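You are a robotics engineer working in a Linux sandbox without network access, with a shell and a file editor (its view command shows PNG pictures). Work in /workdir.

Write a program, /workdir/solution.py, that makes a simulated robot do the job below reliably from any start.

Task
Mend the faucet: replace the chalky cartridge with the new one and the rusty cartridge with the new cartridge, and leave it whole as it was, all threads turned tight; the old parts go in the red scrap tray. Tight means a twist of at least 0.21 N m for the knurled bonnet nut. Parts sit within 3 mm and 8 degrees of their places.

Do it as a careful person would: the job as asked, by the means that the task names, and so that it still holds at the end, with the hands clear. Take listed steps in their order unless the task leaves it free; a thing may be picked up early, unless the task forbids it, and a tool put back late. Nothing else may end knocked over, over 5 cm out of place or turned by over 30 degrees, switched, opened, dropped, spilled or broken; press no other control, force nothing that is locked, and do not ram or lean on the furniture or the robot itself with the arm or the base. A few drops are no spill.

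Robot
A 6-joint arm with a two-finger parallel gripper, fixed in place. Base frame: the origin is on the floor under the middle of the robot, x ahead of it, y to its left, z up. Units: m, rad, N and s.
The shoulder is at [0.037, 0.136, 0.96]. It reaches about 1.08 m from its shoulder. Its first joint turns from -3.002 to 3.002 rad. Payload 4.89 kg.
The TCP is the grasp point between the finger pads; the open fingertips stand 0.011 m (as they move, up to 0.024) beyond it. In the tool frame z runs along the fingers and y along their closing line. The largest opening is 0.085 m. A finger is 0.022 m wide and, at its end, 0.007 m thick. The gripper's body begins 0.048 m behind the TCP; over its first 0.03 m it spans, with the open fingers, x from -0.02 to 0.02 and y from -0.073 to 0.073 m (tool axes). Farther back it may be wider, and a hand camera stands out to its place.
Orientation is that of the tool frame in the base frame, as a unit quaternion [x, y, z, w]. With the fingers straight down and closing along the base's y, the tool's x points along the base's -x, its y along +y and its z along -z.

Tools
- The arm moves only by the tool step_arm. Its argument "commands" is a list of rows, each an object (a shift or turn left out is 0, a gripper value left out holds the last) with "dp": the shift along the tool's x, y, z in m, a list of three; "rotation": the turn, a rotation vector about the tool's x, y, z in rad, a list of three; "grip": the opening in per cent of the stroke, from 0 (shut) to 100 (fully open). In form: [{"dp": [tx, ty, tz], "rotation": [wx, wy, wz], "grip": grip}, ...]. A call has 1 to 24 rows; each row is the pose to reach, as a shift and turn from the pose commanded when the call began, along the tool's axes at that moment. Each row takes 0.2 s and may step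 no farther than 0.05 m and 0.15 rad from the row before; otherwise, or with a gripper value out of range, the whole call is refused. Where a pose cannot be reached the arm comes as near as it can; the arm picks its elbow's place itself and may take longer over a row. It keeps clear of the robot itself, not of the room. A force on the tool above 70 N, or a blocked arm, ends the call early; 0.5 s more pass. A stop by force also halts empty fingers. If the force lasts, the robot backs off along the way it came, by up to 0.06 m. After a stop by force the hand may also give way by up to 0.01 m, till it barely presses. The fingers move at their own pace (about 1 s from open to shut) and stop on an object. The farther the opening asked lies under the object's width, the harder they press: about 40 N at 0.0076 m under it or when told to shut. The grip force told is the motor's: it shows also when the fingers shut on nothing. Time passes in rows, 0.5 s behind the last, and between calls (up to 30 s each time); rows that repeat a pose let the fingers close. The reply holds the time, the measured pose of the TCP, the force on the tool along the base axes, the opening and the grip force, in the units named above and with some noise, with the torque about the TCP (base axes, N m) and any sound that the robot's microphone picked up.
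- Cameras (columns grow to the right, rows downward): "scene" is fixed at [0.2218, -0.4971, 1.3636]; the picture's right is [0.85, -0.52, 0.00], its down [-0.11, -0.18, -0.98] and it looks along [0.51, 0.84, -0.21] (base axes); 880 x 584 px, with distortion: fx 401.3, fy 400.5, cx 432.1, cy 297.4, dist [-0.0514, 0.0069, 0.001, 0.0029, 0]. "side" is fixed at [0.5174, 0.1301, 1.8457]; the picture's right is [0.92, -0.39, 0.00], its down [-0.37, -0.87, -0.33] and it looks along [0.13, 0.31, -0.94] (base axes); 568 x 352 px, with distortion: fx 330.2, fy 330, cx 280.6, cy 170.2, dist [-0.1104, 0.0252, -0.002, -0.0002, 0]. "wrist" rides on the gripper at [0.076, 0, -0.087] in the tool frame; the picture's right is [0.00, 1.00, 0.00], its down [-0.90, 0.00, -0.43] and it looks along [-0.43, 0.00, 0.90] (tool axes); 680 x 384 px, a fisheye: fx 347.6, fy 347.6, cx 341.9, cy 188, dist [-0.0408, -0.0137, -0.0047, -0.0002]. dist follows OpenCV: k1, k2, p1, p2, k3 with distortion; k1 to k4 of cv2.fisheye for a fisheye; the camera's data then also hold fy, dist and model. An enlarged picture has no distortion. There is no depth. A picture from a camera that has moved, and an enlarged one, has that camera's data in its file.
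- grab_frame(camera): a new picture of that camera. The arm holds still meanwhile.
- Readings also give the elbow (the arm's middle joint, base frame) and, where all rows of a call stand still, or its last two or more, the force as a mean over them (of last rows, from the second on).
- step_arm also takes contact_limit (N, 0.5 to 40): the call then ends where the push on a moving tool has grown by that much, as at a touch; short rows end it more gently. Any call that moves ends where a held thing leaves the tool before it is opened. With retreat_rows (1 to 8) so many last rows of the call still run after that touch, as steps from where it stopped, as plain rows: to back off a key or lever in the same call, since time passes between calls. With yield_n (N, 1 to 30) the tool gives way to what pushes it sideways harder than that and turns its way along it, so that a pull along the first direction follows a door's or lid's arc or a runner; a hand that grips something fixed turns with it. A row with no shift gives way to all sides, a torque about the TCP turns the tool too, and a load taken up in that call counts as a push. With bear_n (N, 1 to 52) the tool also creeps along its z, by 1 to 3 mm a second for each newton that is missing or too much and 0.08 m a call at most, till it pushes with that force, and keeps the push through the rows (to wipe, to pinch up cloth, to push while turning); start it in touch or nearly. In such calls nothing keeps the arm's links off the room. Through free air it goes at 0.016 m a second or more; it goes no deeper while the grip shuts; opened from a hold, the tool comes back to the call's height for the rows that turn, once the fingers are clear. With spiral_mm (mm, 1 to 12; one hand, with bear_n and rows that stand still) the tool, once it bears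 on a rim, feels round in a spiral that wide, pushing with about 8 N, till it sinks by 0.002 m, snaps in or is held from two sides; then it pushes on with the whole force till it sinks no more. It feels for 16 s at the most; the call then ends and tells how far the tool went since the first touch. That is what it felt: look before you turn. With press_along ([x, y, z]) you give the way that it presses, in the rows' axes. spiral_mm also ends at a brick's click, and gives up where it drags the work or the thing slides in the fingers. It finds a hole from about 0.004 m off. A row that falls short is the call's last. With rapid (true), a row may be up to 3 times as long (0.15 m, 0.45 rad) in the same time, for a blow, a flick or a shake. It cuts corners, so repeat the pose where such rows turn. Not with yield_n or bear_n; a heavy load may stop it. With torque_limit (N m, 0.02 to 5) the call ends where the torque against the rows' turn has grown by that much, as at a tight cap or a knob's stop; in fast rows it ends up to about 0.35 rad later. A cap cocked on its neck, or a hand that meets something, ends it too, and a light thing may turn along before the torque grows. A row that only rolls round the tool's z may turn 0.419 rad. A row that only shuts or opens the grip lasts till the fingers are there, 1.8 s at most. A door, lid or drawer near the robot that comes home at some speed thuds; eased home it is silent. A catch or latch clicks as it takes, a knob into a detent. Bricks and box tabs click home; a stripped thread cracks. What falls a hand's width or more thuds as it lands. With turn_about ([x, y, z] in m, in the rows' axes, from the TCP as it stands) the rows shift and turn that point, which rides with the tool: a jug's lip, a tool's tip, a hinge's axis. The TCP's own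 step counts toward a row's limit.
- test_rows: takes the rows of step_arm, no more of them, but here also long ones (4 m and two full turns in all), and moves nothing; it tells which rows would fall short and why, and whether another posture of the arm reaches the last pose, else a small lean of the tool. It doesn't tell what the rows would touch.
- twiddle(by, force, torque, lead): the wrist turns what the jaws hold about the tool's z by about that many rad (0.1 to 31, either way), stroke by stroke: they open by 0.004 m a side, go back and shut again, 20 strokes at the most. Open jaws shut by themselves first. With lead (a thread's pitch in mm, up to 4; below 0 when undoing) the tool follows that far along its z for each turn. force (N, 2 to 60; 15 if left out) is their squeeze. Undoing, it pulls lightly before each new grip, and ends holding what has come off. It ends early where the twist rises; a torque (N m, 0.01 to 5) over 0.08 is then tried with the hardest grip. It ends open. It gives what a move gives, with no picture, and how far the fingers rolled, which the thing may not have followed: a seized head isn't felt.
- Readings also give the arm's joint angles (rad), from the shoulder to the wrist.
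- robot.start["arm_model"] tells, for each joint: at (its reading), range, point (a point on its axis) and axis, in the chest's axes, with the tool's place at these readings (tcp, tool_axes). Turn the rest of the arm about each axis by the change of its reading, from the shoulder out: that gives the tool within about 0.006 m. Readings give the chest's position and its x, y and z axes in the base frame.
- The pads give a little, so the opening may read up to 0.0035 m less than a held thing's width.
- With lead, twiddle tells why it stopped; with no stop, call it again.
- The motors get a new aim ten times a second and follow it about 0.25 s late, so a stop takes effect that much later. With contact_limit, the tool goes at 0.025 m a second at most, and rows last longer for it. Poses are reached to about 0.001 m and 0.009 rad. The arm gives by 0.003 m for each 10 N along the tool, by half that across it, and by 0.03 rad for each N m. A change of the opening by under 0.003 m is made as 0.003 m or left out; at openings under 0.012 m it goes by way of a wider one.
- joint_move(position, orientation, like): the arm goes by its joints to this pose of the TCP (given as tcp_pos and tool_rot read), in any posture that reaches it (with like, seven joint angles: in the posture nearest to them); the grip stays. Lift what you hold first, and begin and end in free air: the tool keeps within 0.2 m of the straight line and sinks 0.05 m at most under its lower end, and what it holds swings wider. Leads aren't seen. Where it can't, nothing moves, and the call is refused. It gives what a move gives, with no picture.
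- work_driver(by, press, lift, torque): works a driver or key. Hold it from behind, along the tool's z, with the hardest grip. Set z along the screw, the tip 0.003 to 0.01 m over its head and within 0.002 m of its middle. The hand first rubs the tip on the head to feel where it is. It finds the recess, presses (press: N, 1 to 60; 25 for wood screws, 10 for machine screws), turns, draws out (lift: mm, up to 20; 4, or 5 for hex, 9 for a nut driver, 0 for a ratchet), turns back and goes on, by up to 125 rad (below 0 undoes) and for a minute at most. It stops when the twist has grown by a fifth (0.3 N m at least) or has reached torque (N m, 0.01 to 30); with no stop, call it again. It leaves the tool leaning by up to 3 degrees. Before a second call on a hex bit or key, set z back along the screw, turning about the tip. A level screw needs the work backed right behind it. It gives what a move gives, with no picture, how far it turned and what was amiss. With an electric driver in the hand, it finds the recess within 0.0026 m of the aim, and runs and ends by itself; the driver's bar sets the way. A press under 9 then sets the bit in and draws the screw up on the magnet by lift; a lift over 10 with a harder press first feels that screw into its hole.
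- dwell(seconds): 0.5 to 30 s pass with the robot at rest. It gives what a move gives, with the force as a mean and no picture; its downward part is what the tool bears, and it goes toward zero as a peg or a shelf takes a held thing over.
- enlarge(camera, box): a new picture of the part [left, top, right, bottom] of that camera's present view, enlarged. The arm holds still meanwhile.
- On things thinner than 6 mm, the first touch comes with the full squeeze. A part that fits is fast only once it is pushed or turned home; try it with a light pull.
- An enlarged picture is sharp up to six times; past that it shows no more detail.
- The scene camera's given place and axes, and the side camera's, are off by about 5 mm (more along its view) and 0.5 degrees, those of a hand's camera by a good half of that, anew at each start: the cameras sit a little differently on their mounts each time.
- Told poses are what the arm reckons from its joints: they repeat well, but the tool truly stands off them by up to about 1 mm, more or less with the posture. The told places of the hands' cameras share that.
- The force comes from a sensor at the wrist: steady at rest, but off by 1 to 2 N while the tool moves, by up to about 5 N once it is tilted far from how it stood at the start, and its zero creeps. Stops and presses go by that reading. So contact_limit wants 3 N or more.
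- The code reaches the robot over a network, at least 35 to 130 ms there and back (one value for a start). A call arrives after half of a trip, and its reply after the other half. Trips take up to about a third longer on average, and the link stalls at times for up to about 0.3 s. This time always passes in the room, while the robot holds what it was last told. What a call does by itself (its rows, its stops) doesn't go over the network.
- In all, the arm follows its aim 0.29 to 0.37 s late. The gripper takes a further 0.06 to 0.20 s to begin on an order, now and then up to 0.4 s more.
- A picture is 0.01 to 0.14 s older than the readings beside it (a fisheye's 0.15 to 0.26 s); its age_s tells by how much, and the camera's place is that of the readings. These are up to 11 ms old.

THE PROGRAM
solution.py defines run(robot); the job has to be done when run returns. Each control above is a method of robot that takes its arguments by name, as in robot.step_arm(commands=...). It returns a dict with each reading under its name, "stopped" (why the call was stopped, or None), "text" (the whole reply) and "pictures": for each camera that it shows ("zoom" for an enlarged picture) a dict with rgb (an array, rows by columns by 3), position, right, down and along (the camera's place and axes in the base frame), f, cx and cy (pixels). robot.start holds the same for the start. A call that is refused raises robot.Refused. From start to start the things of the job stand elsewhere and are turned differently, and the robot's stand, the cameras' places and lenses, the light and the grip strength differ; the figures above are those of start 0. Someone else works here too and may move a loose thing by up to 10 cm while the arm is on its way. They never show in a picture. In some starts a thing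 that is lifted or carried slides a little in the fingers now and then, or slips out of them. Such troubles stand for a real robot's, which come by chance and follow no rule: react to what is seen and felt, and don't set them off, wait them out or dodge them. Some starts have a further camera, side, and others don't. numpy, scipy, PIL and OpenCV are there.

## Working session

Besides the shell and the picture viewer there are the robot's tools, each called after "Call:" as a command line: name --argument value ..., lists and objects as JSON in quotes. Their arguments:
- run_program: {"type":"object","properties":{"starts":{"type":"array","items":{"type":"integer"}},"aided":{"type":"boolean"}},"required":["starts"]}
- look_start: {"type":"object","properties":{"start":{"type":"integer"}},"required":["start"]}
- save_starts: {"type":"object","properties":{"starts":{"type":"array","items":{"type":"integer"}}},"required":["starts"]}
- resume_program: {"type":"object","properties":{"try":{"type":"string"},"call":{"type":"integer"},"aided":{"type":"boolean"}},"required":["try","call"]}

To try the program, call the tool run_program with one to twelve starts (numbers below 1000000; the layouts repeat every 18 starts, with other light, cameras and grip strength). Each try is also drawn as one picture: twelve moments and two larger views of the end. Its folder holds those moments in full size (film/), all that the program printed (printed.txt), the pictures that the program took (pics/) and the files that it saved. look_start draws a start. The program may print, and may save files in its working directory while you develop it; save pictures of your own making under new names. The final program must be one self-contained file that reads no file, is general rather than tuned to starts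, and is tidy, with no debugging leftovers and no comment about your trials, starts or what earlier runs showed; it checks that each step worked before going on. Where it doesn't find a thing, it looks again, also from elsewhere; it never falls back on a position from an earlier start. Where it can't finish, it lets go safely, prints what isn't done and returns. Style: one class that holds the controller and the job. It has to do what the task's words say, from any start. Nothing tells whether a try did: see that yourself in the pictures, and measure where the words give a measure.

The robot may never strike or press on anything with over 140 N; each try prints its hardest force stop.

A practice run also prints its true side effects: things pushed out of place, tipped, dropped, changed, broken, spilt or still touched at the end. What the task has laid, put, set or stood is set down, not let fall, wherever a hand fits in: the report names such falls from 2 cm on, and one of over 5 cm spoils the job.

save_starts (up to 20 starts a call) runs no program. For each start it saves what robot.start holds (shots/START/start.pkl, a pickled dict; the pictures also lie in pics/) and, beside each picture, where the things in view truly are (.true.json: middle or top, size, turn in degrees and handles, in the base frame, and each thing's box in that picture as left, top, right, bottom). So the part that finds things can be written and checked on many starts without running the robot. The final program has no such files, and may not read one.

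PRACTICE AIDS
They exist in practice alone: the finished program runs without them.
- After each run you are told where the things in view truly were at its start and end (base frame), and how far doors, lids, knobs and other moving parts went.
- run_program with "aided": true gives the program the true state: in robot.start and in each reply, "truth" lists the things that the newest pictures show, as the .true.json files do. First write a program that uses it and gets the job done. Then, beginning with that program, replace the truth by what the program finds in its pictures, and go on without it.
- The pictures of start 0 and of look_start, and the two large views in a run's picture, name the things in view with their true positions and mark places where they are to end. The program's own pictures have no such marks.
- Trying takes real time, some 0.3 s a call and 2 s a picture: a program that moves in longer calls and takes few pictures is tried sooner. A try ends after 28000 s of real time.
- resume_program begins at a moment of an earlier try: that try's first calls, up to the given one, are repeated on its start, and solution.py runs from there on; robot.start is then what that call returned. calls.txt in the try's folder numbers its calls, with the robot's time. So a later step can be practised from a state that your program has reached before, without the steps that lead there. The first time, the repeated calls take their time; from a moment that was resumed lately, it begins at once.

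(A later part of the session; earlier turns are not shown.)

View /workdir/pics/m.png

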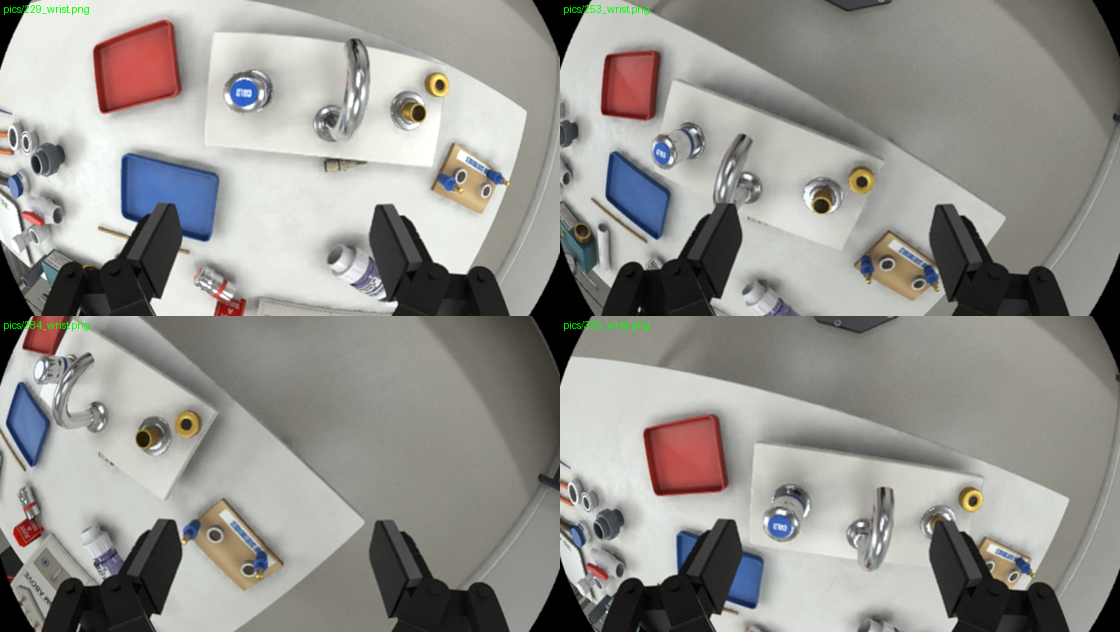

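```bash
cd /workdir/dev; wc main.py; sed -n 1,330p main.py
```

```text
 1467  8741 76838 main.py
"""Change both cartridges of a two-handle faucet, guided by the hand camera and the wrist force."""

from types import SimpleNamespace as Record

import cv2
import numpy as np
from scipy import ndimage
from scipy.interpolate import interp1d
from scipy.spatial.transform import Rotation, Slerp

UP = np.array([0.0, 0.0, 1.0])
SPACE, PLANE, FIXED = np.eye(3), np.eye(3)[:2], np.zeros((0, 3))

# A part is a stack of drums (low, high, radius, surface), measured from its foot along its axis.
# Each of its "grips" tells how near to the foot the fingertips may come and how wide it is there; the first
# is the one for fitting it, with the hand leaning by "lean" at most. "bite" is how far the fingertips pass
# the point gripped, "lying" the slope of the axis of a part on its side, "waist" the middle of its colour.
PAINT, PLAIN, HOLE = 1, 0, -1
HANDLE = dict(
    height=0.071, radius=0.0215, waist=0.0246, lying=0.0,
    grips=[(0.036, 0.0435), (0.003, 0.043)], lean=0.15, bite=0.012,
    shape=[(0, 0.0202, 0.0215, PLAIN), (0.0202, 0.0291, 0.0215, PAINT), (0.0291, 0.063, 0.0215, PLAIN),
           (0.063, 0.0695, 0.018, PLAIN), (0.0695, 0.0711, 0.0134, PAINT)])
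NUT = dict(
    height=0.0163, radius=0.0165, waist=0.008, lying=0.0,
    grips=[(0.003, 0.033)], lean=0.3, bite=0.005,
    shape=[(0, 0.0148, 0.0164, PAINT), (0.0148, 0.0163, 0.0158, PAINT),
           (0, 0.0113, 0.0134, HOLE), (0.0113, 0.0163, 0.0077, HOLE)])
NEW_CARTRIDGE = dict(
    height=0.064, radius=0.0114, waist=0.024, lying=0.08,
    grips=[(0.0345, 0.0137), (0.004, 0.0186)], lean=0.55, bite=0.005,
    shape=[(0, 0.0031, 0.0085, PLAIN), (0.0031, 0.0205, 0.0093, PAINT), (0.0205, 0.0224, 0.0094, PLAIN),
           (0.0224, 0.0292, 0.0093, PAINT), (0.0292, 0.032, 0.0114, PAINT), (0.032, 0.046, 0.0067, PAINT),
           (0.046, 0.064, 0.0041, PLAIN)])
OLD_CARTRIDGE = dict(
    NEW_CARTRIDGE,
    shape=[(0, 0.0031, 0.0085, PLAIN), (0.0031, 0.0292, 0.0093, PAINT), (0.0292, 0.032, 0.0114, PAINT),
           (0.032, 0.046, 0.0067, PAINT), (0.046, 0.064, 0.0041, PAINT)])
VALVE = dict(
    height=0.029, radius=0.013, lying=0.0,
    shape=[(0.0025, 0.0275, 0.0129, PAINT), (0.0275, 0.029, 0.0122, PAINT), (0.029, 0.02905, 0.0103, PLAIN)])

# The faucet; heights count from the seat, where the feet of cartridge and handle rest.
VALVE_SPACING = 0.204
DECK_HALF_SIZE = (0.16, 0.075)
DECK, TABLE, SPOUT = -0.0045, -0.0645, 0.116
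SPOUT_SETBACK, SPOUT_LENGTH, SPOUT_RADIUS, ROSE_RADIUS = 0.03, 0.085, 0.012, 0.025
TRAY_FLOOR = TABLE + 0.004
NUT_TIGHT, NUT_LOOSE, NUT_WIDTH = 0.0203, 0.0265, 0.033
LEAD = 0.0015 / (2 * np.pi)
TIGHT_ENOUGH, TIGHT_AIM = 0.25, 0.31

REACH, STROKE = 0.81, 2.75
STIFFNESS = 3000.0
WIDE, PLAY = 0.085, 0.016
HOVER = 0.06
CELL = 0.002
CLUTTER_HEIGHT = 0.06
GOOD_FIT = 0.5
TRAY_RED = 0.3
ROUNDS, TROUBLES = 20, 8


class FaucetJob:
    """The job, with the arm's controller and the measuring that it needs.

    A pose of the hand is a place and a rotation matrix ("tool"); a pose of a part is a foot and an axis.
    Whatever goes wrong raises RuntimeError, and the step in hand is then begun again with a fresh look.
    """

    def __init__(self, robot):
        self.robot = robot
        self.read(robot.start)
        self.aim = self.tcp, self.tool
        self.rests = 1
        self.shoulder = np.array(robot.start["chest position"]) + [0.06, 0.0, 0.0]
        self.mount = np.zeros(6)
        self.cast = np.ones(3)
        self.lens = self.make_view(robot.start["pictures"]["wrist"])
        self.valves, self.parts, self.spares = [], [], []
        self.held = None
        self.seat = self.grid = self.smooth = self.tray = None

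    # ------------------------------------------------------------------ the job

    def run(self):
        steps = [("find the faucet", self.find_faucet, ()), ("find the new cartridges", self.find_spares, ())]
        sides = list(enumerate((("hot", "chalky"), ("cold", "rusty"))))
        for index, (side, worn) in sides:
            steps += [(goal, step, (index,)) for goal, step in (
                (f"take off the {side} handle", self.take_off_handle),
                (f"take off the {side} nut", self.take_off_nut),
                (f"put the {worn} cartridge in the scrap tray", self.scrap_cartridge),
                (f"fit the new {side} cartridge", self.fit_cartridge),
                (f"put on and tighten the {side} nut", self.fit_nut),
                (f"put on the {side} handle", self.fit_handle))]
        steps += [(f"make sure that the {worn} cartridge is in the tray", self.scrap_cartridge, (index,))
                  for index, (_, worn) in sides]
        while steps and self.carry_out(*steps[0]):
            steps.pop(0)
        self.recover(rise=0.15)
        print("Not done: " + "; ".join(goal for goal, _, _ in steps) if steps else "The faucet is mended.")

    def carry_out(self, goal, step, indices):
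        """Repeat a step, which looks and then acts, until its look shows that the goal is met."""
        troubles = 0
        for _ in range(ROUNDS):
            try:
                if step(*(self.valves[index] for index in indices)):
                    return True
            except (RuntimeError, self.robot.Refused) as trouble:
                print(f"Trouble while trying to {goal}: {trouble}")
                self.recover()
                troubles += 1
                if troubles == TROUBLES:
                    break
        return False

    def recover(self, rise=0.05):
        """Set down what is still held, open the hand and draw it back."""
        for action in (self.drop_off, lambda: self.let_go(rise)):
            try:
                action()
            except (RuntimeError, self.robot.Refused) as trouble:
                print(f"While backing off: {trouble}")

    def find_faucet(self):
        handles = self.find_handles()
        self.seat = np.mean([handle.foot[2] for handle in handles])
        for handle, side, worn, strength in zip(handles, ("hot", "cold"), ("chalky", "rusty"), (0.09, 0.15)):
            valve = self.make_part(VALVE, f"{side} valve", "brass", 0.3, handle.foot)
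            valve.handle, valve.new = handle, None
            valve.nut = self.make_part(NUT, f"{side} nut", "brass", 0.3, handle.foot + NUT_TIGHT * UP)
            valve.old = self.make_part(OLD_CARTRIDGE, f"{worn} cartridge", "brass", strength, handle.foot)
            handle.valve = valve.nut.valve = valve.old.valve = valve
            valve.mapped = valve.opened = valve.sighted = valve.tight = valve.snapped = valve.scrapped = False
            valve.turned = 0.0
            self.valves.append(valve)
            self.parts += [valve, handle, valve.nut, valve.old]
        for handle in handles:
            handle.word = self.lettering(handle)
        steps = np.arange(-0.6, 0.6, CELL)
        self.grid = np.stack(np.meshgrid(steps, steps, 0.0, indexing="ij"), -1)[:, :, 0] + self.frame()[0]
        self.smooth = np.zeros(self.grid.shape[:2], bool)
        return True

    def find_spares(self):
        while len(self.spares) < 2:
            middle, along, _ = self.frame()
            spare = self.make_part(NEW_CARTRIDGE, "new cartridge", "blue", 0.15, middle - 0.25 * along)
            self.search(spare)
            self.spares.append(spare)
            self.parts.append(spare)
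        self.spares.sort(key=lambda spare: -spare.axis[2])
        return True

    def take_off_handle(self, valve):
        handle = valve.handle
        if not valve.mapped:
            self.map_table(valve)
        if not valve.opened:
            self.check_faucet(valve)
        grasp = self.locate(handle)
        if self.span(self.middle(handle) - valve.foot) > 0.09 or self.top(handle) < self.seat + 0.02:
            return True
        self.pick(handle, grasp)
        valve.opened = True
        self.lift(limit=40)
        self.park(levels=[TABLE])
        return False

    def check_faucet(self, valve):
        """Put a valve on its handle's axis; if the whole faucet has been moved, find it anew."""
        self.hover(valve.handle, self.plan_grasp(valve.handle))
        if self.track(valve.handle) and self.rides(valve.handle, valve):
            return self.centre(valve, valve.handle)
        valve.handle.foot, valve.mapped = valve.foot, False
        for either, handle in zip(self.valves, self.find_handles()):
            self.centre(either, handle)
        raise RuntimeError("the faucet has been moved")

    def take_off_nut(self, valve):
        nut = valve.nut
        grasp = self.locate(nut)
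        if self.span(self.middle(nut) - valve.foot) > 0.02:
            return True
        if self.rides(nut, valve):
            self.unscrew(valve)
        else:
            self.pick(nut, grasp)
        self.lift()
        self.park()
        return False

    def scrap_cartridge(self, valve):
        old = valve.old
        if valve.scrapped and self.in_tray(old):
            return True
        self.find_tray()
        if self.rides(old, valve) and not (old.lost or old.tried):
            grasp = self.plan_grasp(old)
        else:
            grasp = self.locate(old)
            if (valve.scrapped or len(old.tried) > 2) and self.in_tray(old):
                return True
        self.pick(old, grasp)
        valve.scrapped = False
        self.lift(limit=40)
        self.put_in_tray()
        valve.scrapped = True
        return False

    def fit_cartridge(self, valve):
        valve.new = spare = valve.new or self.spares.pop(0)
        spare.valve = valve
        if self.rides(spare, valve) and self.sight_valve(valve, spare):
            return True
        if not (valve.sighted or self.rides(spare, valve) or self.sight_valve(valve, valve)):
            raise RuntimeError(f"cannot make out the {valve.name}")
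        if self.fetch(spare, self.locate(spare, fitting=True)):
            valve.sighted = False
            self.set_on(valve, 0.0, entry=VALVE["height"], force=10)
        return False

    def fit_nut(self, valve):
        nut = valve.nut
        grasp = self.locate(nut, fitting=True)
        if not self.rides(nut, valve):
            if self.fetch(nut, grasp):
                self.set_on(valve, NUT_LOOSE, entry=NEW_CARTRIDGE["height"], force=3)
        elif valve.tight:
            return True
        else:
            self.tighten(valve)
        return False

    def fit_handle(self, valve):
        handle = valve.handle
        self.locate(handle, fitting=True)
        handle.twist = self.cap_turn(handle) if self.upright(handle) else 0.0
        if self.rides(handle, valve) and abs(handle.twist) < 0.11 and handle.foot[2] < self.seat + 0.009:
            if valve.snapped:
                return True
            self.press_home(valve)
            return False
        valve.snapped = False
        grasp = self.plan_grasp(handle, fitting=True)
        if self.fetch(handle, grasp):
            tool = self.spin(-handle.twist * UP) @ self.align(valve.foot, UP, grasp.tool)[1]
            self.set_on(valve, 0.0, entry=NEW_CARTRIDGE["height"], force=8, tool=tool)
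        return False

    def fetch(self, part, grasp):
        """Take up a part for fitting; one that lies badly is only put down better, and the answer is False."""
        self.pick(part, grasp)
        self.lift(limit=40)
        if grasp.useful and self.upright(part):
            return True
        if grasp.useful:
            self.park(self.next_axis(part, self.tool))
        else:
            self.park()
        return False

    # ------------------------------------------------------------------ threads and push fits

    def unscrew(self, valve):
        """Turn the nut back stroke by stroke until it follows a light pull, and keep it in the hand."""
        nut = valve.nut
        self.reach_nut(valve)
        for stroke in range(10):
            free, _ = self.regrip(STROKE if stroke else 0.0)
            self.screw(-STROKE - self.roll(*self.aim))
            nut.foot = nut.foot + (self.aim[0] - self.grasp_place(nut, self.aim[1], *nut.grips[0]))[2] * UP
            if self.yields_to_pull(free, 0.0025):
                nut.foot = nut.foot + 0.0025 * UP
                valve.turned = 0.0
                return self.take(nut)
        raise RuntimeError("the nut does not come off")

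    def tighten(self, valve):
        """Run the nut down with a grip that slips at the seat, then draw it up to the torque."""
        nut = valve.nut
        nut.foot = valve.foot + max(NUT_LOOSE - valve.turned * LEAD, NUT_TIGHT) * UP
        self.reach_nut(valve)
        light = NUT_WIDTH - 0.002
        self.regrip(0.0, light)
        self.regrip(-np.pi / 2, light)
        free, slack = self.regrip(-STROKE, light)
        while abs(self.torque[2] - slack) < 0.12:
            if valve.turned > 45:
                valve.turned, nut.lost = 0.0, True
                raise RuntimeError("the nut does not take its thread")
            if self.roll(*self.aim) > STROKE - 0.2:
                free, slack = self.regrip(-STROKE, light)
            self.press(free, 4.0, tolerance=2.0)
            angle = min(1.4, STROKE - self.roll(*self.aim))
            self.screw(angle)
            valve.turned += angle
        if valve.turned * LEAD < 0.4 * (NUT_LOOSE - NUT_TIGHT):
            self.release()
            self.unscrew(valve)
            raise RuntimeError("the nut went on askew")
        _, slack = self.regrip(-1.0)
        twist = 0.0
        for _ in range(40):
            self.screw(0.04)
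            twist = max(twist, abs(self.torque[2] - slack))
            if twist > TIGHT_AIM:
                break
        self.release()
        if twist < TIGHT_ENOUGH:
            raise RuntimeError("the nut is not tight")
        nut.foot = valve.foot + NUT_TIGHT * UP
        valve.tight = True

    def reach_nut(self, valve):
        """Bring the open fingers round the nut, on the valve's own axis."""
        nut = valve.nut
        nut.foot, nut.axis = np.append(valve.foot[:2], nut.foot[2]), UP
        self.approach(self.plain_grasp(nut))

    def screw(self, angle):
        """Roll the hand about its own axis and follow the thread's lead."""
        place, tool = self.aim
        if self.push(place - angle * LEAD * UP, self.spin(-angle * UP) @ tool, turn=0.14):
            raise RuntimeError("turning the nut was stopped")

    def regrip(self, roll, width=0.0):
        """Take the nut anew at this roll of the wrist; tell the force and twist of the free hand."""
```

```bash
cd /workdir/dev; sed -n 330,760p main.py
```

```text
        """Take the nut anew at this roll of the wrist; tell the force and twist of the free hand."""
        place = np.append(self.aim[0][:2], self.tcp[2])
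        self.push(place, self.aim[1])
        self.grip(NUT_WIDTH + 0.014)
        tool = self.aim[1] @ self.spin((roll - self.roll(*self.aim)) * UP)
        self.move(place, tool, turn=0.4, shift=False)
        zero = self.force[2], self.torque[2]
        self.grip(width)
        if abs(self.width - NUT_WIDTH) > 0.004:
            raise RuntimeError("the nut is not between the fingers")
        return zero

    def yields_to_pull(self, free, distance):
        """Whether the gripped thing follows a short pull; if not, the hand goes back."""
        place, tool = self.aim
        self.push(self.tcp + distance * UP, tool, step=0.001)
        if free - self.force[2] < 0.35 * STIFFNESS * distance:
            return True
        self.push(place, tool)
        return False

    def press_home(self, valve):
        """Press the cap with the shut fingertips, then try the handle with a light pull."""
        handle = valve.handle
        tool = self.facing(self.bearing(valve.foot))
        cap = self.top(handle) + self.tip_reach(0.0)
        place = np.append(valve.foot[:2], cap + 0.006)
        self.move(place + 0.01 * UP, tool)
        self.grip(0.0)
        self.move(place, tool)
        self.send([self.aim] * 12, bear_n=40)
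        self.aim, self.rests = (self.tcp, self.tool), 0
        self.move(place + 0.02 * UP, tool)
        handle.foot, handle.axis = valve.foot.copy(), UP
        self.pick(handle, self.plain_grasp(handle))
        valve.snapped = not self.yields_to_pull(self.force[2], 0.0018)
        self.release()

    # ------------------------------------------------------------------ taking and placing

    def pick(self, part, grasp):
        part.tried.append(grasp)
        self.approach(grasp)
        self.grip(0.0)
        if abs(self.width - grasp.width) > 0.004:
            raise RuntimeError(f"missed the {part.name}")
        part.tried.clear()
        self.take(part)

    def take(self, part):
        """Note that the part is in the hand, and how; the pads centre it and square it to themselves."""
        middle, axis = (self.middle(part) - self.tcp) @ self.tool * [1, 0, 1], part.axis @ self.tool
        axis = self.unit(axis * ([0, 1, 0] if abs(axis[1]) > 0.7 else [1, 0, 1]))
        self.held, part.hold = part, (middle - axis * part.height / 2, axis)

    def approach(self, grasp):
        """Go along the open fingers to a grasp, ready to stop at a touch."""
        self.grip(grasp.width + PLAY)
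        self.travel(grasp.place - 0.03 * grasp.tool[:, 2], grasp.tool)
        if self.push(grasp.place, grasp.tool, step=0.005, contact_limit=6):
            raise RuntimeError("the fingers met something")
        self.settle(grasp.place, grasp.tool)

    def lift(self, limit=12):
        """Raise the held part until it is clear of what is under it; from under the spout it goes aside first."""
        part, (place, tool) = self.held, self.aim
        middle, along, _ = self.frame()
        load, relief = self.load() @ tool.T, self.relief(part)
        aside = along * np.copysign(1.0, (place - 0.02 * tool[:, 2] - middle) @ along)
        shift = np.zeros(3)
        while self.gap(place + shift + load, np.where(relief > self.seat + SPOUT - 0.001, relief, 0.0)) < 0:
            shift += 0.004 * aside
        stopped = shift.any() and self.push(place + shift + 0.008 * UP, tool, step=0.003, contact_limit=6)
        rise = 0.008 - min(self.gap(place + shift + load, relief), 0.0)
        stopped = stopped or self.push(place + shift + rise * UP, tool, step=0.003, contact_limit=limit)
        self.check_held()
        if stopped:
            self.push(np.append(self.aim[0][:2], place[2]), tool, step=0.003, contact_limit=6)
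            self.release()
            raise RuntimeError(f"the {part.name} is stuck")

    def release(self, rise=0.045):
        """Open the fingers and draw them up."""
        self.held = None
        self.grip(self.width + PLAY)
        place, tool = self.aim
        if place[2] < self.lens.tcp[2]:
            self.move(self.within_reach(place + rise * UP, tool[:, 2]), tool)

    def check_held(self):
        """Keep the held part's place up to date, and notice when it has left the fingers."""
        part = self.held
        if part is None:
            return
        part.foot, part.axis = self.tcp + self.tool @ part.hold[0], self.tool @ part.hold[1]
        if self.width > 0.005:
            return
        self.held = None
        part.lost = self.span(part.foot - part.valve.foot) > 0.09
        if part.lost:
            self.lay(part, self.middle(part), self.resting_axis(part, part.axis), TABLE)
        else:
            self.lay(part, part.valve.foot, UP, NUT_LOOSE if part is part.valve.nut else 0.0)
        raise RuntimeError(f"the {part.name} slipped out")

    def measure_hold(self):
        """See how the part lies in the fingers now: it may have slid down, and also have tipped."""
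        part = self.held
        view = self.shoot(self.middle(part), 0.6 * part.height + 0.015)
        closing = self.tool[:, 1]
        pivot = self.tcp + 0.015 * self.tool[:, 2]
        slid = [self.fit(part, [view], part.foot - slide * UP, part.axis, shift=np.array([UP, closing]))
                for slide in (0.0, 0.005, 0.01)]
        tipped = [self.fit(part, [view], pivot + turn @ (part.foot - pivot) - slide * UP, turn @ part.axis,
                           tilt=closing[None])
                  for turn in self.spin(np.outer([0.0, -0.25, 0.25], closing)) for slide in (0.0, 0.006)]
        for fit in tipped:
            fit.quality -= 0.1
        best = max(slid + tipped, key=lambda fit: fit.quality)
        if best.quality > 0.35:
            part.hold = (best.foot - self.tcp) @ self.tool * [1, 0, 1], best.axis @ self.tool
            self.check_held()

    def align(self, foot, axis, tool):
        """The hand's pose, nearest to this tool, that gives the held part this foot and axis."""
        hold_foot, hold_axis = self.held.hold
        tool = self.swing(tool @ hold_axis, axis) @ tool
        return foot - tool @ hold_foot, tool

    def set_on(self, valve, height, entry, force, tool=None):
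        """Lower the held part onto the valve; it first meets the valve with its foot at entry."""
        part = self.held
        if tool is None:
            tool = self.plan_placing((valve.foot + height * UP)[None], UP, wary=False)[2]
        above = valve.foot + (entry + 0.015) * UP
        self.travel(*self.align(above, UP, tool))
        self.measure_hold()
        self.move(*self.align(above, UP, tool))
        place, tool = self.align(valve.foot + height * UP, UP, tool)
        self.settle(place + (entry - height + 0.004) * UP, tool)
        free = self.force[2]
        self.push(place - 0.003 * UP, tool, step=0.0015, contact_limit=4)
        self.check_held()
        if self.tcp[2] > place[2] + 0.009:
            self.send([self.aim] * 3, bear_n=10, spiral_mm=4, press_along=(-UP @ self.aim[1]).tolist())
            self.aim, self.rests = (self.tcp, self.tool), 0
        self.press(free, force)
        self.press(free, 1.0)
        self.check_held()
        if self.tcp[2] > place[2] + 0.007:
            self.push(place + (entry - height + 0.015) * UP, tool, step=0.003)
            raise RuntimeError(f"the {part.name} does not go on")
        part.foot, part.axis = valve.foot + height * UP, UP
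        self.release()

    def park(self, axis=None, levels=(TABLE, DECK)):
        """Set the held part down on a free spot, by default as it lay; what could roll is kept off the deck."""
        part = self.held
        if axis is None:
            axis = self.resting_axis(part, part.axis)
        feet = self.free_spots(part, axis, levels if abs(axis[2]) > 0.7 else [TABLE])
        foot, axis, tool = self.plan_placing(feet, axis, handy=True)
        self.travel(*self.align(foot + 0.04 * UP, axis, tool))
        self.set_down(foot, axis, tool)

    def set_down(self, foot, axis, tool):
        """Lower the held part till it stands; it touches early if it has slid in the fingers."""
        part = self.held
        place, tool = self.align(foot, axis, tool)
        free = self.force[2]
        touched = self.push(place + 0.004 * UP, tool, step=0.002, contact_limit=4)
        touched = touched or self.push(place - 0.012 * UP, tool, step=0.0007, contact_limit=3.5)
        self.check_held()
        if not touched or self.tcp[2] > place[2] + 0.02:
            raise RuntimeError(f"no ground under the {part.name} where it was expected")
        self.press(free, 1.0)
        part.foot, part.axis = np.append(part.foot[:2], foot[2]), axis
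        self.release()

    def put_in_tray(self):
        part = self.held
        axis = self.resting_axis(part, part.axis)
        for _ in range(3):
            foot, end_axis, tool = self.plan_placing(self.tray_spots(part, axis), axis, wary=False)
            self.travel(*self.align(foot + 0.04 * UP, end_axis, tool))
            if self.red_share(self.shoot(), foot + end_axis * part.height / 2, 0.015, 0.028) > 0.6:
                return self.set_down(foot, end_axis, tool)
            self.find_tray()
        raise RuntimeError("the scrap tray is not where it was seen")

    def find_tray(self):
        """Map how much free red floor there is round each cell."""
        middle, along, back = self.frame()
        for right, behind in ((0.2, -0.03), (0.3, -0.1), (0.25, 0.15), (0.5, -0.05), (-0.15, 0.0), (0.0, 0.25)):
            view = self.overview(middle + right * along + behind * back)
            red = self.to_grid(view, self.tone(view, "red") > TRAY_RED, self.seat + TRAY_FLOOR)
            self.tray = CELL * ndimage.distance_transform_edt(ndimage.binary_closing(red, iterations=2))
            if self.tray.max() > 0.03:
                return
        raise RuntimeError("no scrap tray in view")

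    def in_tray(self, part):
        """Whether something is at a part's place, with the tray's red all round it."""
        view = self.overview(self.middle(part))
        point = self.middle(part)
        return self.red_share(view, point, 0.0, 0.035) > 0.35 and self.red_share(view, point, 0.0, 0.012) < 0.8

    def red_share(self, view, point, inner, outer):
        """How much of a ring round a point, at the level of the tray's floor, is red where it is seen."""
        level = self.seat + TRAY_FLOOR
        distance = self.span(self.grid - point)
        ring = (distance >= inner) & (distance < outer) & self.to_grid(view, np.ones(view.rgb.shape[:2]), level)
        return (ring & self.to_grid(view, self.tone(view, "red") > TRAY_RED, level)).sum() / max(ring.sum(), 1)

    def drop_off(self):
        """Park a part that is still in the hand."""
        self.check_held()
        if self.held is not None:
            self.lift()
            self.map_table()
            self.park()

    def let_go(self, rise):
        """Open the hand and draw it up; what it still holds is first lowered till it touches."""
        if self.held is not None:
            self.push(self.aim[0] - 0.3 * UP, self.aim[1], step=0.003, contact_limit=4)
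            self.held.lost = True
        self.release(rise)

    # ------------------------------------------------------------------ planning

    def plan_grasp(self, part, fitting=False):
        """The best clear grasp; for fitting, if there is one, a useful one: to fit the part or turn it up."""
        relief, clutter = self.relief(part), self.relief(part, wary=True)
        grasps = []
        for places, tools, width, costs in self.grasp_options(part):
            y, z = tools[..., 1], tools[..., 2]
            leans = np.arccos(np.minimum(-z[:, 2], 1))
            useful = leans < part.lean if self.upright(part) else self.turns_with(part, places, tools)
            rolls = self.roll(places, tools), self.roll(places, self.spin(-part.twist * UP) @ tools)
            costs = costs + 0.5 * np.abs(y[:, 2]) + 0.015 * (rolls[0] ** 2 + rolls[1] ** 2)
            if fitting and not self.upright(part):
                costs += np.where(useful, 0.5 * np.abs(0.75 - leans), 1.5 + leans)
            else:
                costs += leans + 1.0 * (fitting & ~useful)
            for tried in part.tried:
                alike = (np.abs(y @ tried.tool[:, 1]) > 0.9) & (z @ tried.tool[:, 2] > 0.95)
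                costs += 0.5 * alike * (tried.width == width)
            costs += 0.3 * (self.gap(self.hand_points(places, tools, width + PLAY), clutter) < 0)
            costs[~(self.reaches(places - HOVER * z, tools) & self.reaches(places + 0.015 * UP, tools))] = np.inf
            for back in (0.0, 0.03, HOVER):
                costs += self.crowding(places - back * z, tools, width + PLAY, relief, feeling=not back)
            k = costs.argmin()
            grasps.append(Record(place=places[k], tool=tools[k], width=width, useful=useful[k], cost=costs[k]))
        grasp = min(grasps, key=lambda grasp: grasp.cost)
        if grasp.cost == np.inf:
            raise RuntimeError(f"no way to grasp the {part.name}")
        return grasp

    def grasp_options(self, part):
        """Families of grasps, across a part or from end to end: places, tools, the width and a price."""
        lying = abs(part.axis[2]) < 0.7
        first = np.arctan2(*(part.axis if lying else self.frame()[1])[1::-1])
        leans, headings = np.meshgrid([1e-4, 0.13, 0.26, 0.39, 0.5, 0.65, 0.8, 1.0], np.arange(24) * np.pi / 12)
        z = np.sin(leans.reshape(-1, 1)) * self.flat(first + headings.ravel()) - np.cos(leans.reshape(-1, 1)) * UP
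        families = [(np.cross(z, part.axis), z, grip) for grip in part.grips[:2 if lying else 1]]
        if lying:
            families.append((part.axis + 0 * z, self.square(z, part.axis), (None, part.height)))
        for rank, (y, z, (tips, width)) in enumerate(families):
            y, z = self.unit(np.vstack([y, -y])), np.vstack([z, z])
            tools = np.stack([np.cross(y, z), y, z], -1)
            places = self.grasp_place(part, tools, tips, width)
            for offset in (0.0, 0.006, -0.006) if tips is None else (0.0,):
                yield places + offset * tools[..., 0], tools, width, 0.2 * rank + 50 * abs(offset)

    def plain_grasp(self, part):
        """The grasp from straight above, for a part on a valve."""
        tool = self.facing(self.bearing(part.foot))
        return Record(place=self.grasp_place(part, tool, *part.grips[0]), tool=tool, width=part.grips[0][1])

    def grasp_place(self, part, tool, tips, width):
        """Where the TCP is for a grip across a part, or without tips for one from end to end."""
        z = tool[..., 2]
        along = np.abs(z @ part.axis)[..., None]
        if tips is None:
            height = part.height / 2
        else:
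            height = tips + part.bite * along + 0.011 * np.sqrt(np.maximum(1 - along ** 2, 0))
        if part.axis[2] < -0.7:
            height = part.height - height
        return part.foot + height * part.axis + (part.bite - self.tip_reach(width)) * z

    def next_axis(self, part, tool):
        """The axis of a part a quarter turn nearer to upright, when it is turned about the closing line."""
        if part.axis[2] > -0.7:
            return UP + 0 * tool[..., 2]
        return self.unit(tool[..., 2] * [-1, -1, 0])

    def turns_with(self, part, places, tools):
        """Whether the hand stays clear of level ground when it has given a part that quarter turn."""
        axes = self.next_axis(part, tools)
        turns = self.swing(part.axis, axes)
        places = (turns @ (places - part.foot)[..., None])[..., 0] + part.foot * [1, 1, 0]
        tools = turns @ tools
        lowest = self.hand_points(places, tools, 2 * part.radius + PLAY)[..., 2].min(1)
        return (lowest > self.lowest(part, axes[0]) + 0.0015) & (tools[:, 2, 2] < -0.45)

    def handy_at(self, part, foot, axis):
        """Whether a part put there could be taken up usefully again."""
        try:
            return self.plan_grasp(Record(**{**vars(part), "foot": foot, "axis": axis}), fitting=True).useful
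        except RuntimeError:
            return False

    def plan_placing(self, feet, axis, wary=True, handy=False):
        """The earliest of these feet, with a heading, at which the hand is clear: foot, axis and tool."""
        part = self.held
        tool = self.align(np.zeros(3), axis, self.aim[1])[1]
        tool = self.swing(self.square(tool[:, 2], axis), self.square(-UP, axis)) @ tool
        relief = self.relief(part, wary)
        choices = []
        for turn in self.spin(np.arange(-12, 12)[:, None] * np.pi / 12 * UP) if len(feet) else ():
            turned_feet = feet + (axis - turn @ axis) * part.height / 2
            places, tools = turned_feet - turn @ tool @ part.hold[0], np.tile(turn @ tool, (len(feet), 1, 1))
            costs = 0.1 * np.abs(self.roll(places, tools) - self.roll(*self.aim)) + 0.004 * np.arange(len(feet))
            costs[~self.reaches(places + 0.04 * UP, tools)] = np.inf
            costs += self.crowding(places, tools, self.width + PLAY, relief)
            if costs.min() < np.inf:
                choices.append((costs.min(), (turned_feet[costs.argmin()], turn @ axis, tools[0])))
        choices = [choice for _, choice in sorted(choices, key=lambda entry: entry[0])]
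        if not choices:
            raise RuntimeError(f"no room to put the {part.name}")
        return next((choice for choice in choices if handy and self.handy_at(part, *choice[:2])), choices[0])

    def crowding(self, places, tools, width, relief, feeling=True):
        """The price of each pose, which grows as the hand nears things; it comes very near only feeling its way."""
        points = self.hand_points(places, tools, width)
        tiers = [(ndimage.maximum_filter(relief, 11), 0.3), (relief, 0.5 if feeling else np.inf),
                 (ndimage.minimum_filter(relief, 3), 0.5), (ndimage.minimum_filter(relief, 5), np.inf)]
        return sum(np.where(self.gap(points, heights) < 0.001, price, 0.0) for heights, price in tiers)

    def free_spots(self, part, axis, levels):
        """Feet for a part on bare ground at these levels; near, roomy and far from the front edge come first."""
        middle, _, back = self.frame()
        relief = self.relief(part, wary=True)
        grounds = (np.abs(relief - self.seat - level) < 0.001 for level in levels)
        room = CELL * sum(map(ndimage.distance_transform_edt, grounds))
        need = part.radius + 0.004 if abs(axis[2]) > 0.7 else part.height / 2 + 0.012
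        costs = (self.span(self.grid - part.foot) - 2.0 * np.minimum(room, need + 0.03)
                 - np.minimum((self.grid - middle) @ back, 0.12) - 3.0 * (relief - self.seat))
        return self.rank_spots(part, axis, relief, np.where(room >= need, costs, np.inf))

    def tray_spots(self, part, axis):
        """Feet for a part on the floor of the tray, the roomiest first."""
        costs = 0.3 * self.span(self.grid - self.shoulder) - np.minimum(self.tray, 0.046)
        ground = np.full(costs.shape, self.seat + TRAY_FLOOR)
        return self.rank_spots(part, axis, ground, np.where(self.tray > 0.75 * self.tray.max(), costs, np.inf))

    def rank_spots(self, part, axis, ground, costs):
        """Some hundred feet for a part on this ground, the cheapest first."""
        costs = np.where(self.span(self.grid - self.shoulder) < 0.92, costs, np.inf)
        stride = 4 if np.isfinite(costs).sum() > 2400 else 2
        points, costs = np.dstack([self.grid[..., :2], ground])[::stride, ::stride], costs[::stride, ::stride]
        points = points[costs < np.inf][np.argsort(costs[costs < np.inf])][:900:3]
        return points - axis * [1, 1, 0] * part.height / 2 - self.lowest(part, axis) * UP

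    def relief(self, without=None, wary=False):
        """The height of everything known over the grid, a little widened; when wary, all but bare table is clutter."""
        middle, along, back = self.frame()
        heights = np.where(~self.bare() if wary else False, TABLE + CLUTTER_HEIGHT - 0.002, TABLE)
        heights = np.where(self.over_deck(self.grid), DECK, heights)
        spout = middle + SPOUT_SETBACK * back
        for rose in [spout] + [valve.foot for valve in self.valves]:
            heights[self.span(self.grid - rose) < ROSE_RADIUS] = 0.002
        heights[self.under(spout, -SPOUT_LENGTH * back, SPOUT_RADIUS)] = SPOUT
        heights += self.seat
        for part in self.parts:
            if not (part.lost or part is without or part is self.held):
                under = self.under(part.foot, part.height * part.axis, part.radius)
                heights[under] = np.maximum(heights[under], self.top(part))
        return ndimage.maximum_filter(heights, 5)

    def under(self, start, line, radius):
        """The cells that lie under a rod."""
        offsets = self.grid[..., :2] - start[:2]
        share = np.clip(offsets @ line[:2] / (line[:2] @ line[:2] + 1e-9), 0, 1)
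        return self.span(offsets - share[..., None] * line[:2]) < radius

    def gap(self, points, relief):
        """How far the lowest of each set of points stands over the relief."""
        cells = np.rint((points - self.grid[0, 0])[..., :2] / CELL).astype(int).clip(0, len(relief) - 1)
        return (points[..., 2] - relief[cells[..., 0], cells[..., 1]]).min(-1)

    def hand_points(self, places, tools, width):
        """Points that outline the fingers, the gripper, the camera and the wrist at each pose."""
        inner, tip = min(width, WIDE) / 2, self.tip_reach(width - PLAY)
        boxes = [(-0.011, 0.011, inner, inner + 0.008, -0.017, tip),
                 (-0.008, 0.008, inner, inner + 0.014, -0.02, tip - 0.008),
                 (-0.02, 0.02, inner, inner + 0.031, -0.05, -0.02),
                 (-0.02, 0.02, 0.0, 0.07, -0.1, -0.05),
                 (-0.038, 0.038, 0.0, 0.038, -0.2, -0.1),
                 (-0.055, -0.03, 0.0, 0.02, -0.12, -0.082),
                 (0.062, 0.098, 0.0, 0.016, -0.116, -0.082)]
        hull = []
        for box in boxes:
            ticks = [np.linspace(low, high, int((high - low) / 0.02) + 2) for low, high in zip(box[::2], box[1::2])]
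            points = np.stack(np.meshgrid(*ticks), -1).reshape(-1, 3)
            hull += [points, points * [1, -1, 1]]
        hand = places[:, None] + np.vstack(hull) @ np.swapaxes(tools, 1, 2)
        joints = np.stack(self.posture(places, tools[..., 2]).joints, 1)
        ball = np.array([[0, 0, -6.5], [5, 0, -4], [-5, 0, -4], [0, 5, -4], [0, -5, -4]]) / 100
        return np.hstack([hand, (joints[:, :, None] + ball).reshape(len(places), -1, 3)])

    def load(self):
        """Points that outline the held part, in the tool's axes."""
        part = self.held
        foot, axis = part.hold
        ring = self.spin(np.outer(np.arange(8) * np.pi / 4, axis)) @ self.square(np.ones(3), axis) * part.radius
        return np.vstack([foot + height * axis + share * ring
                          for height in np.linspace(0, part.height, 4) for share in (0.3, 1.0)])

    # ------------------------------------------------------------------ the arm

    def read(self, reply):
        self.tcp = np.array(reply["tcp_pos"])
        self.tool = Rotation.from_quat(reply["tool_rot"]).as_matrix()
        self.force, self.torque = np.array(reply["wrist_force"]), np.array(reply["torque"])
        self.width = reply["gripper_width"]

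    def send(self, poses, **options):
        """Run the poses as rows; tell why the arm stopped early, if it did."""
```

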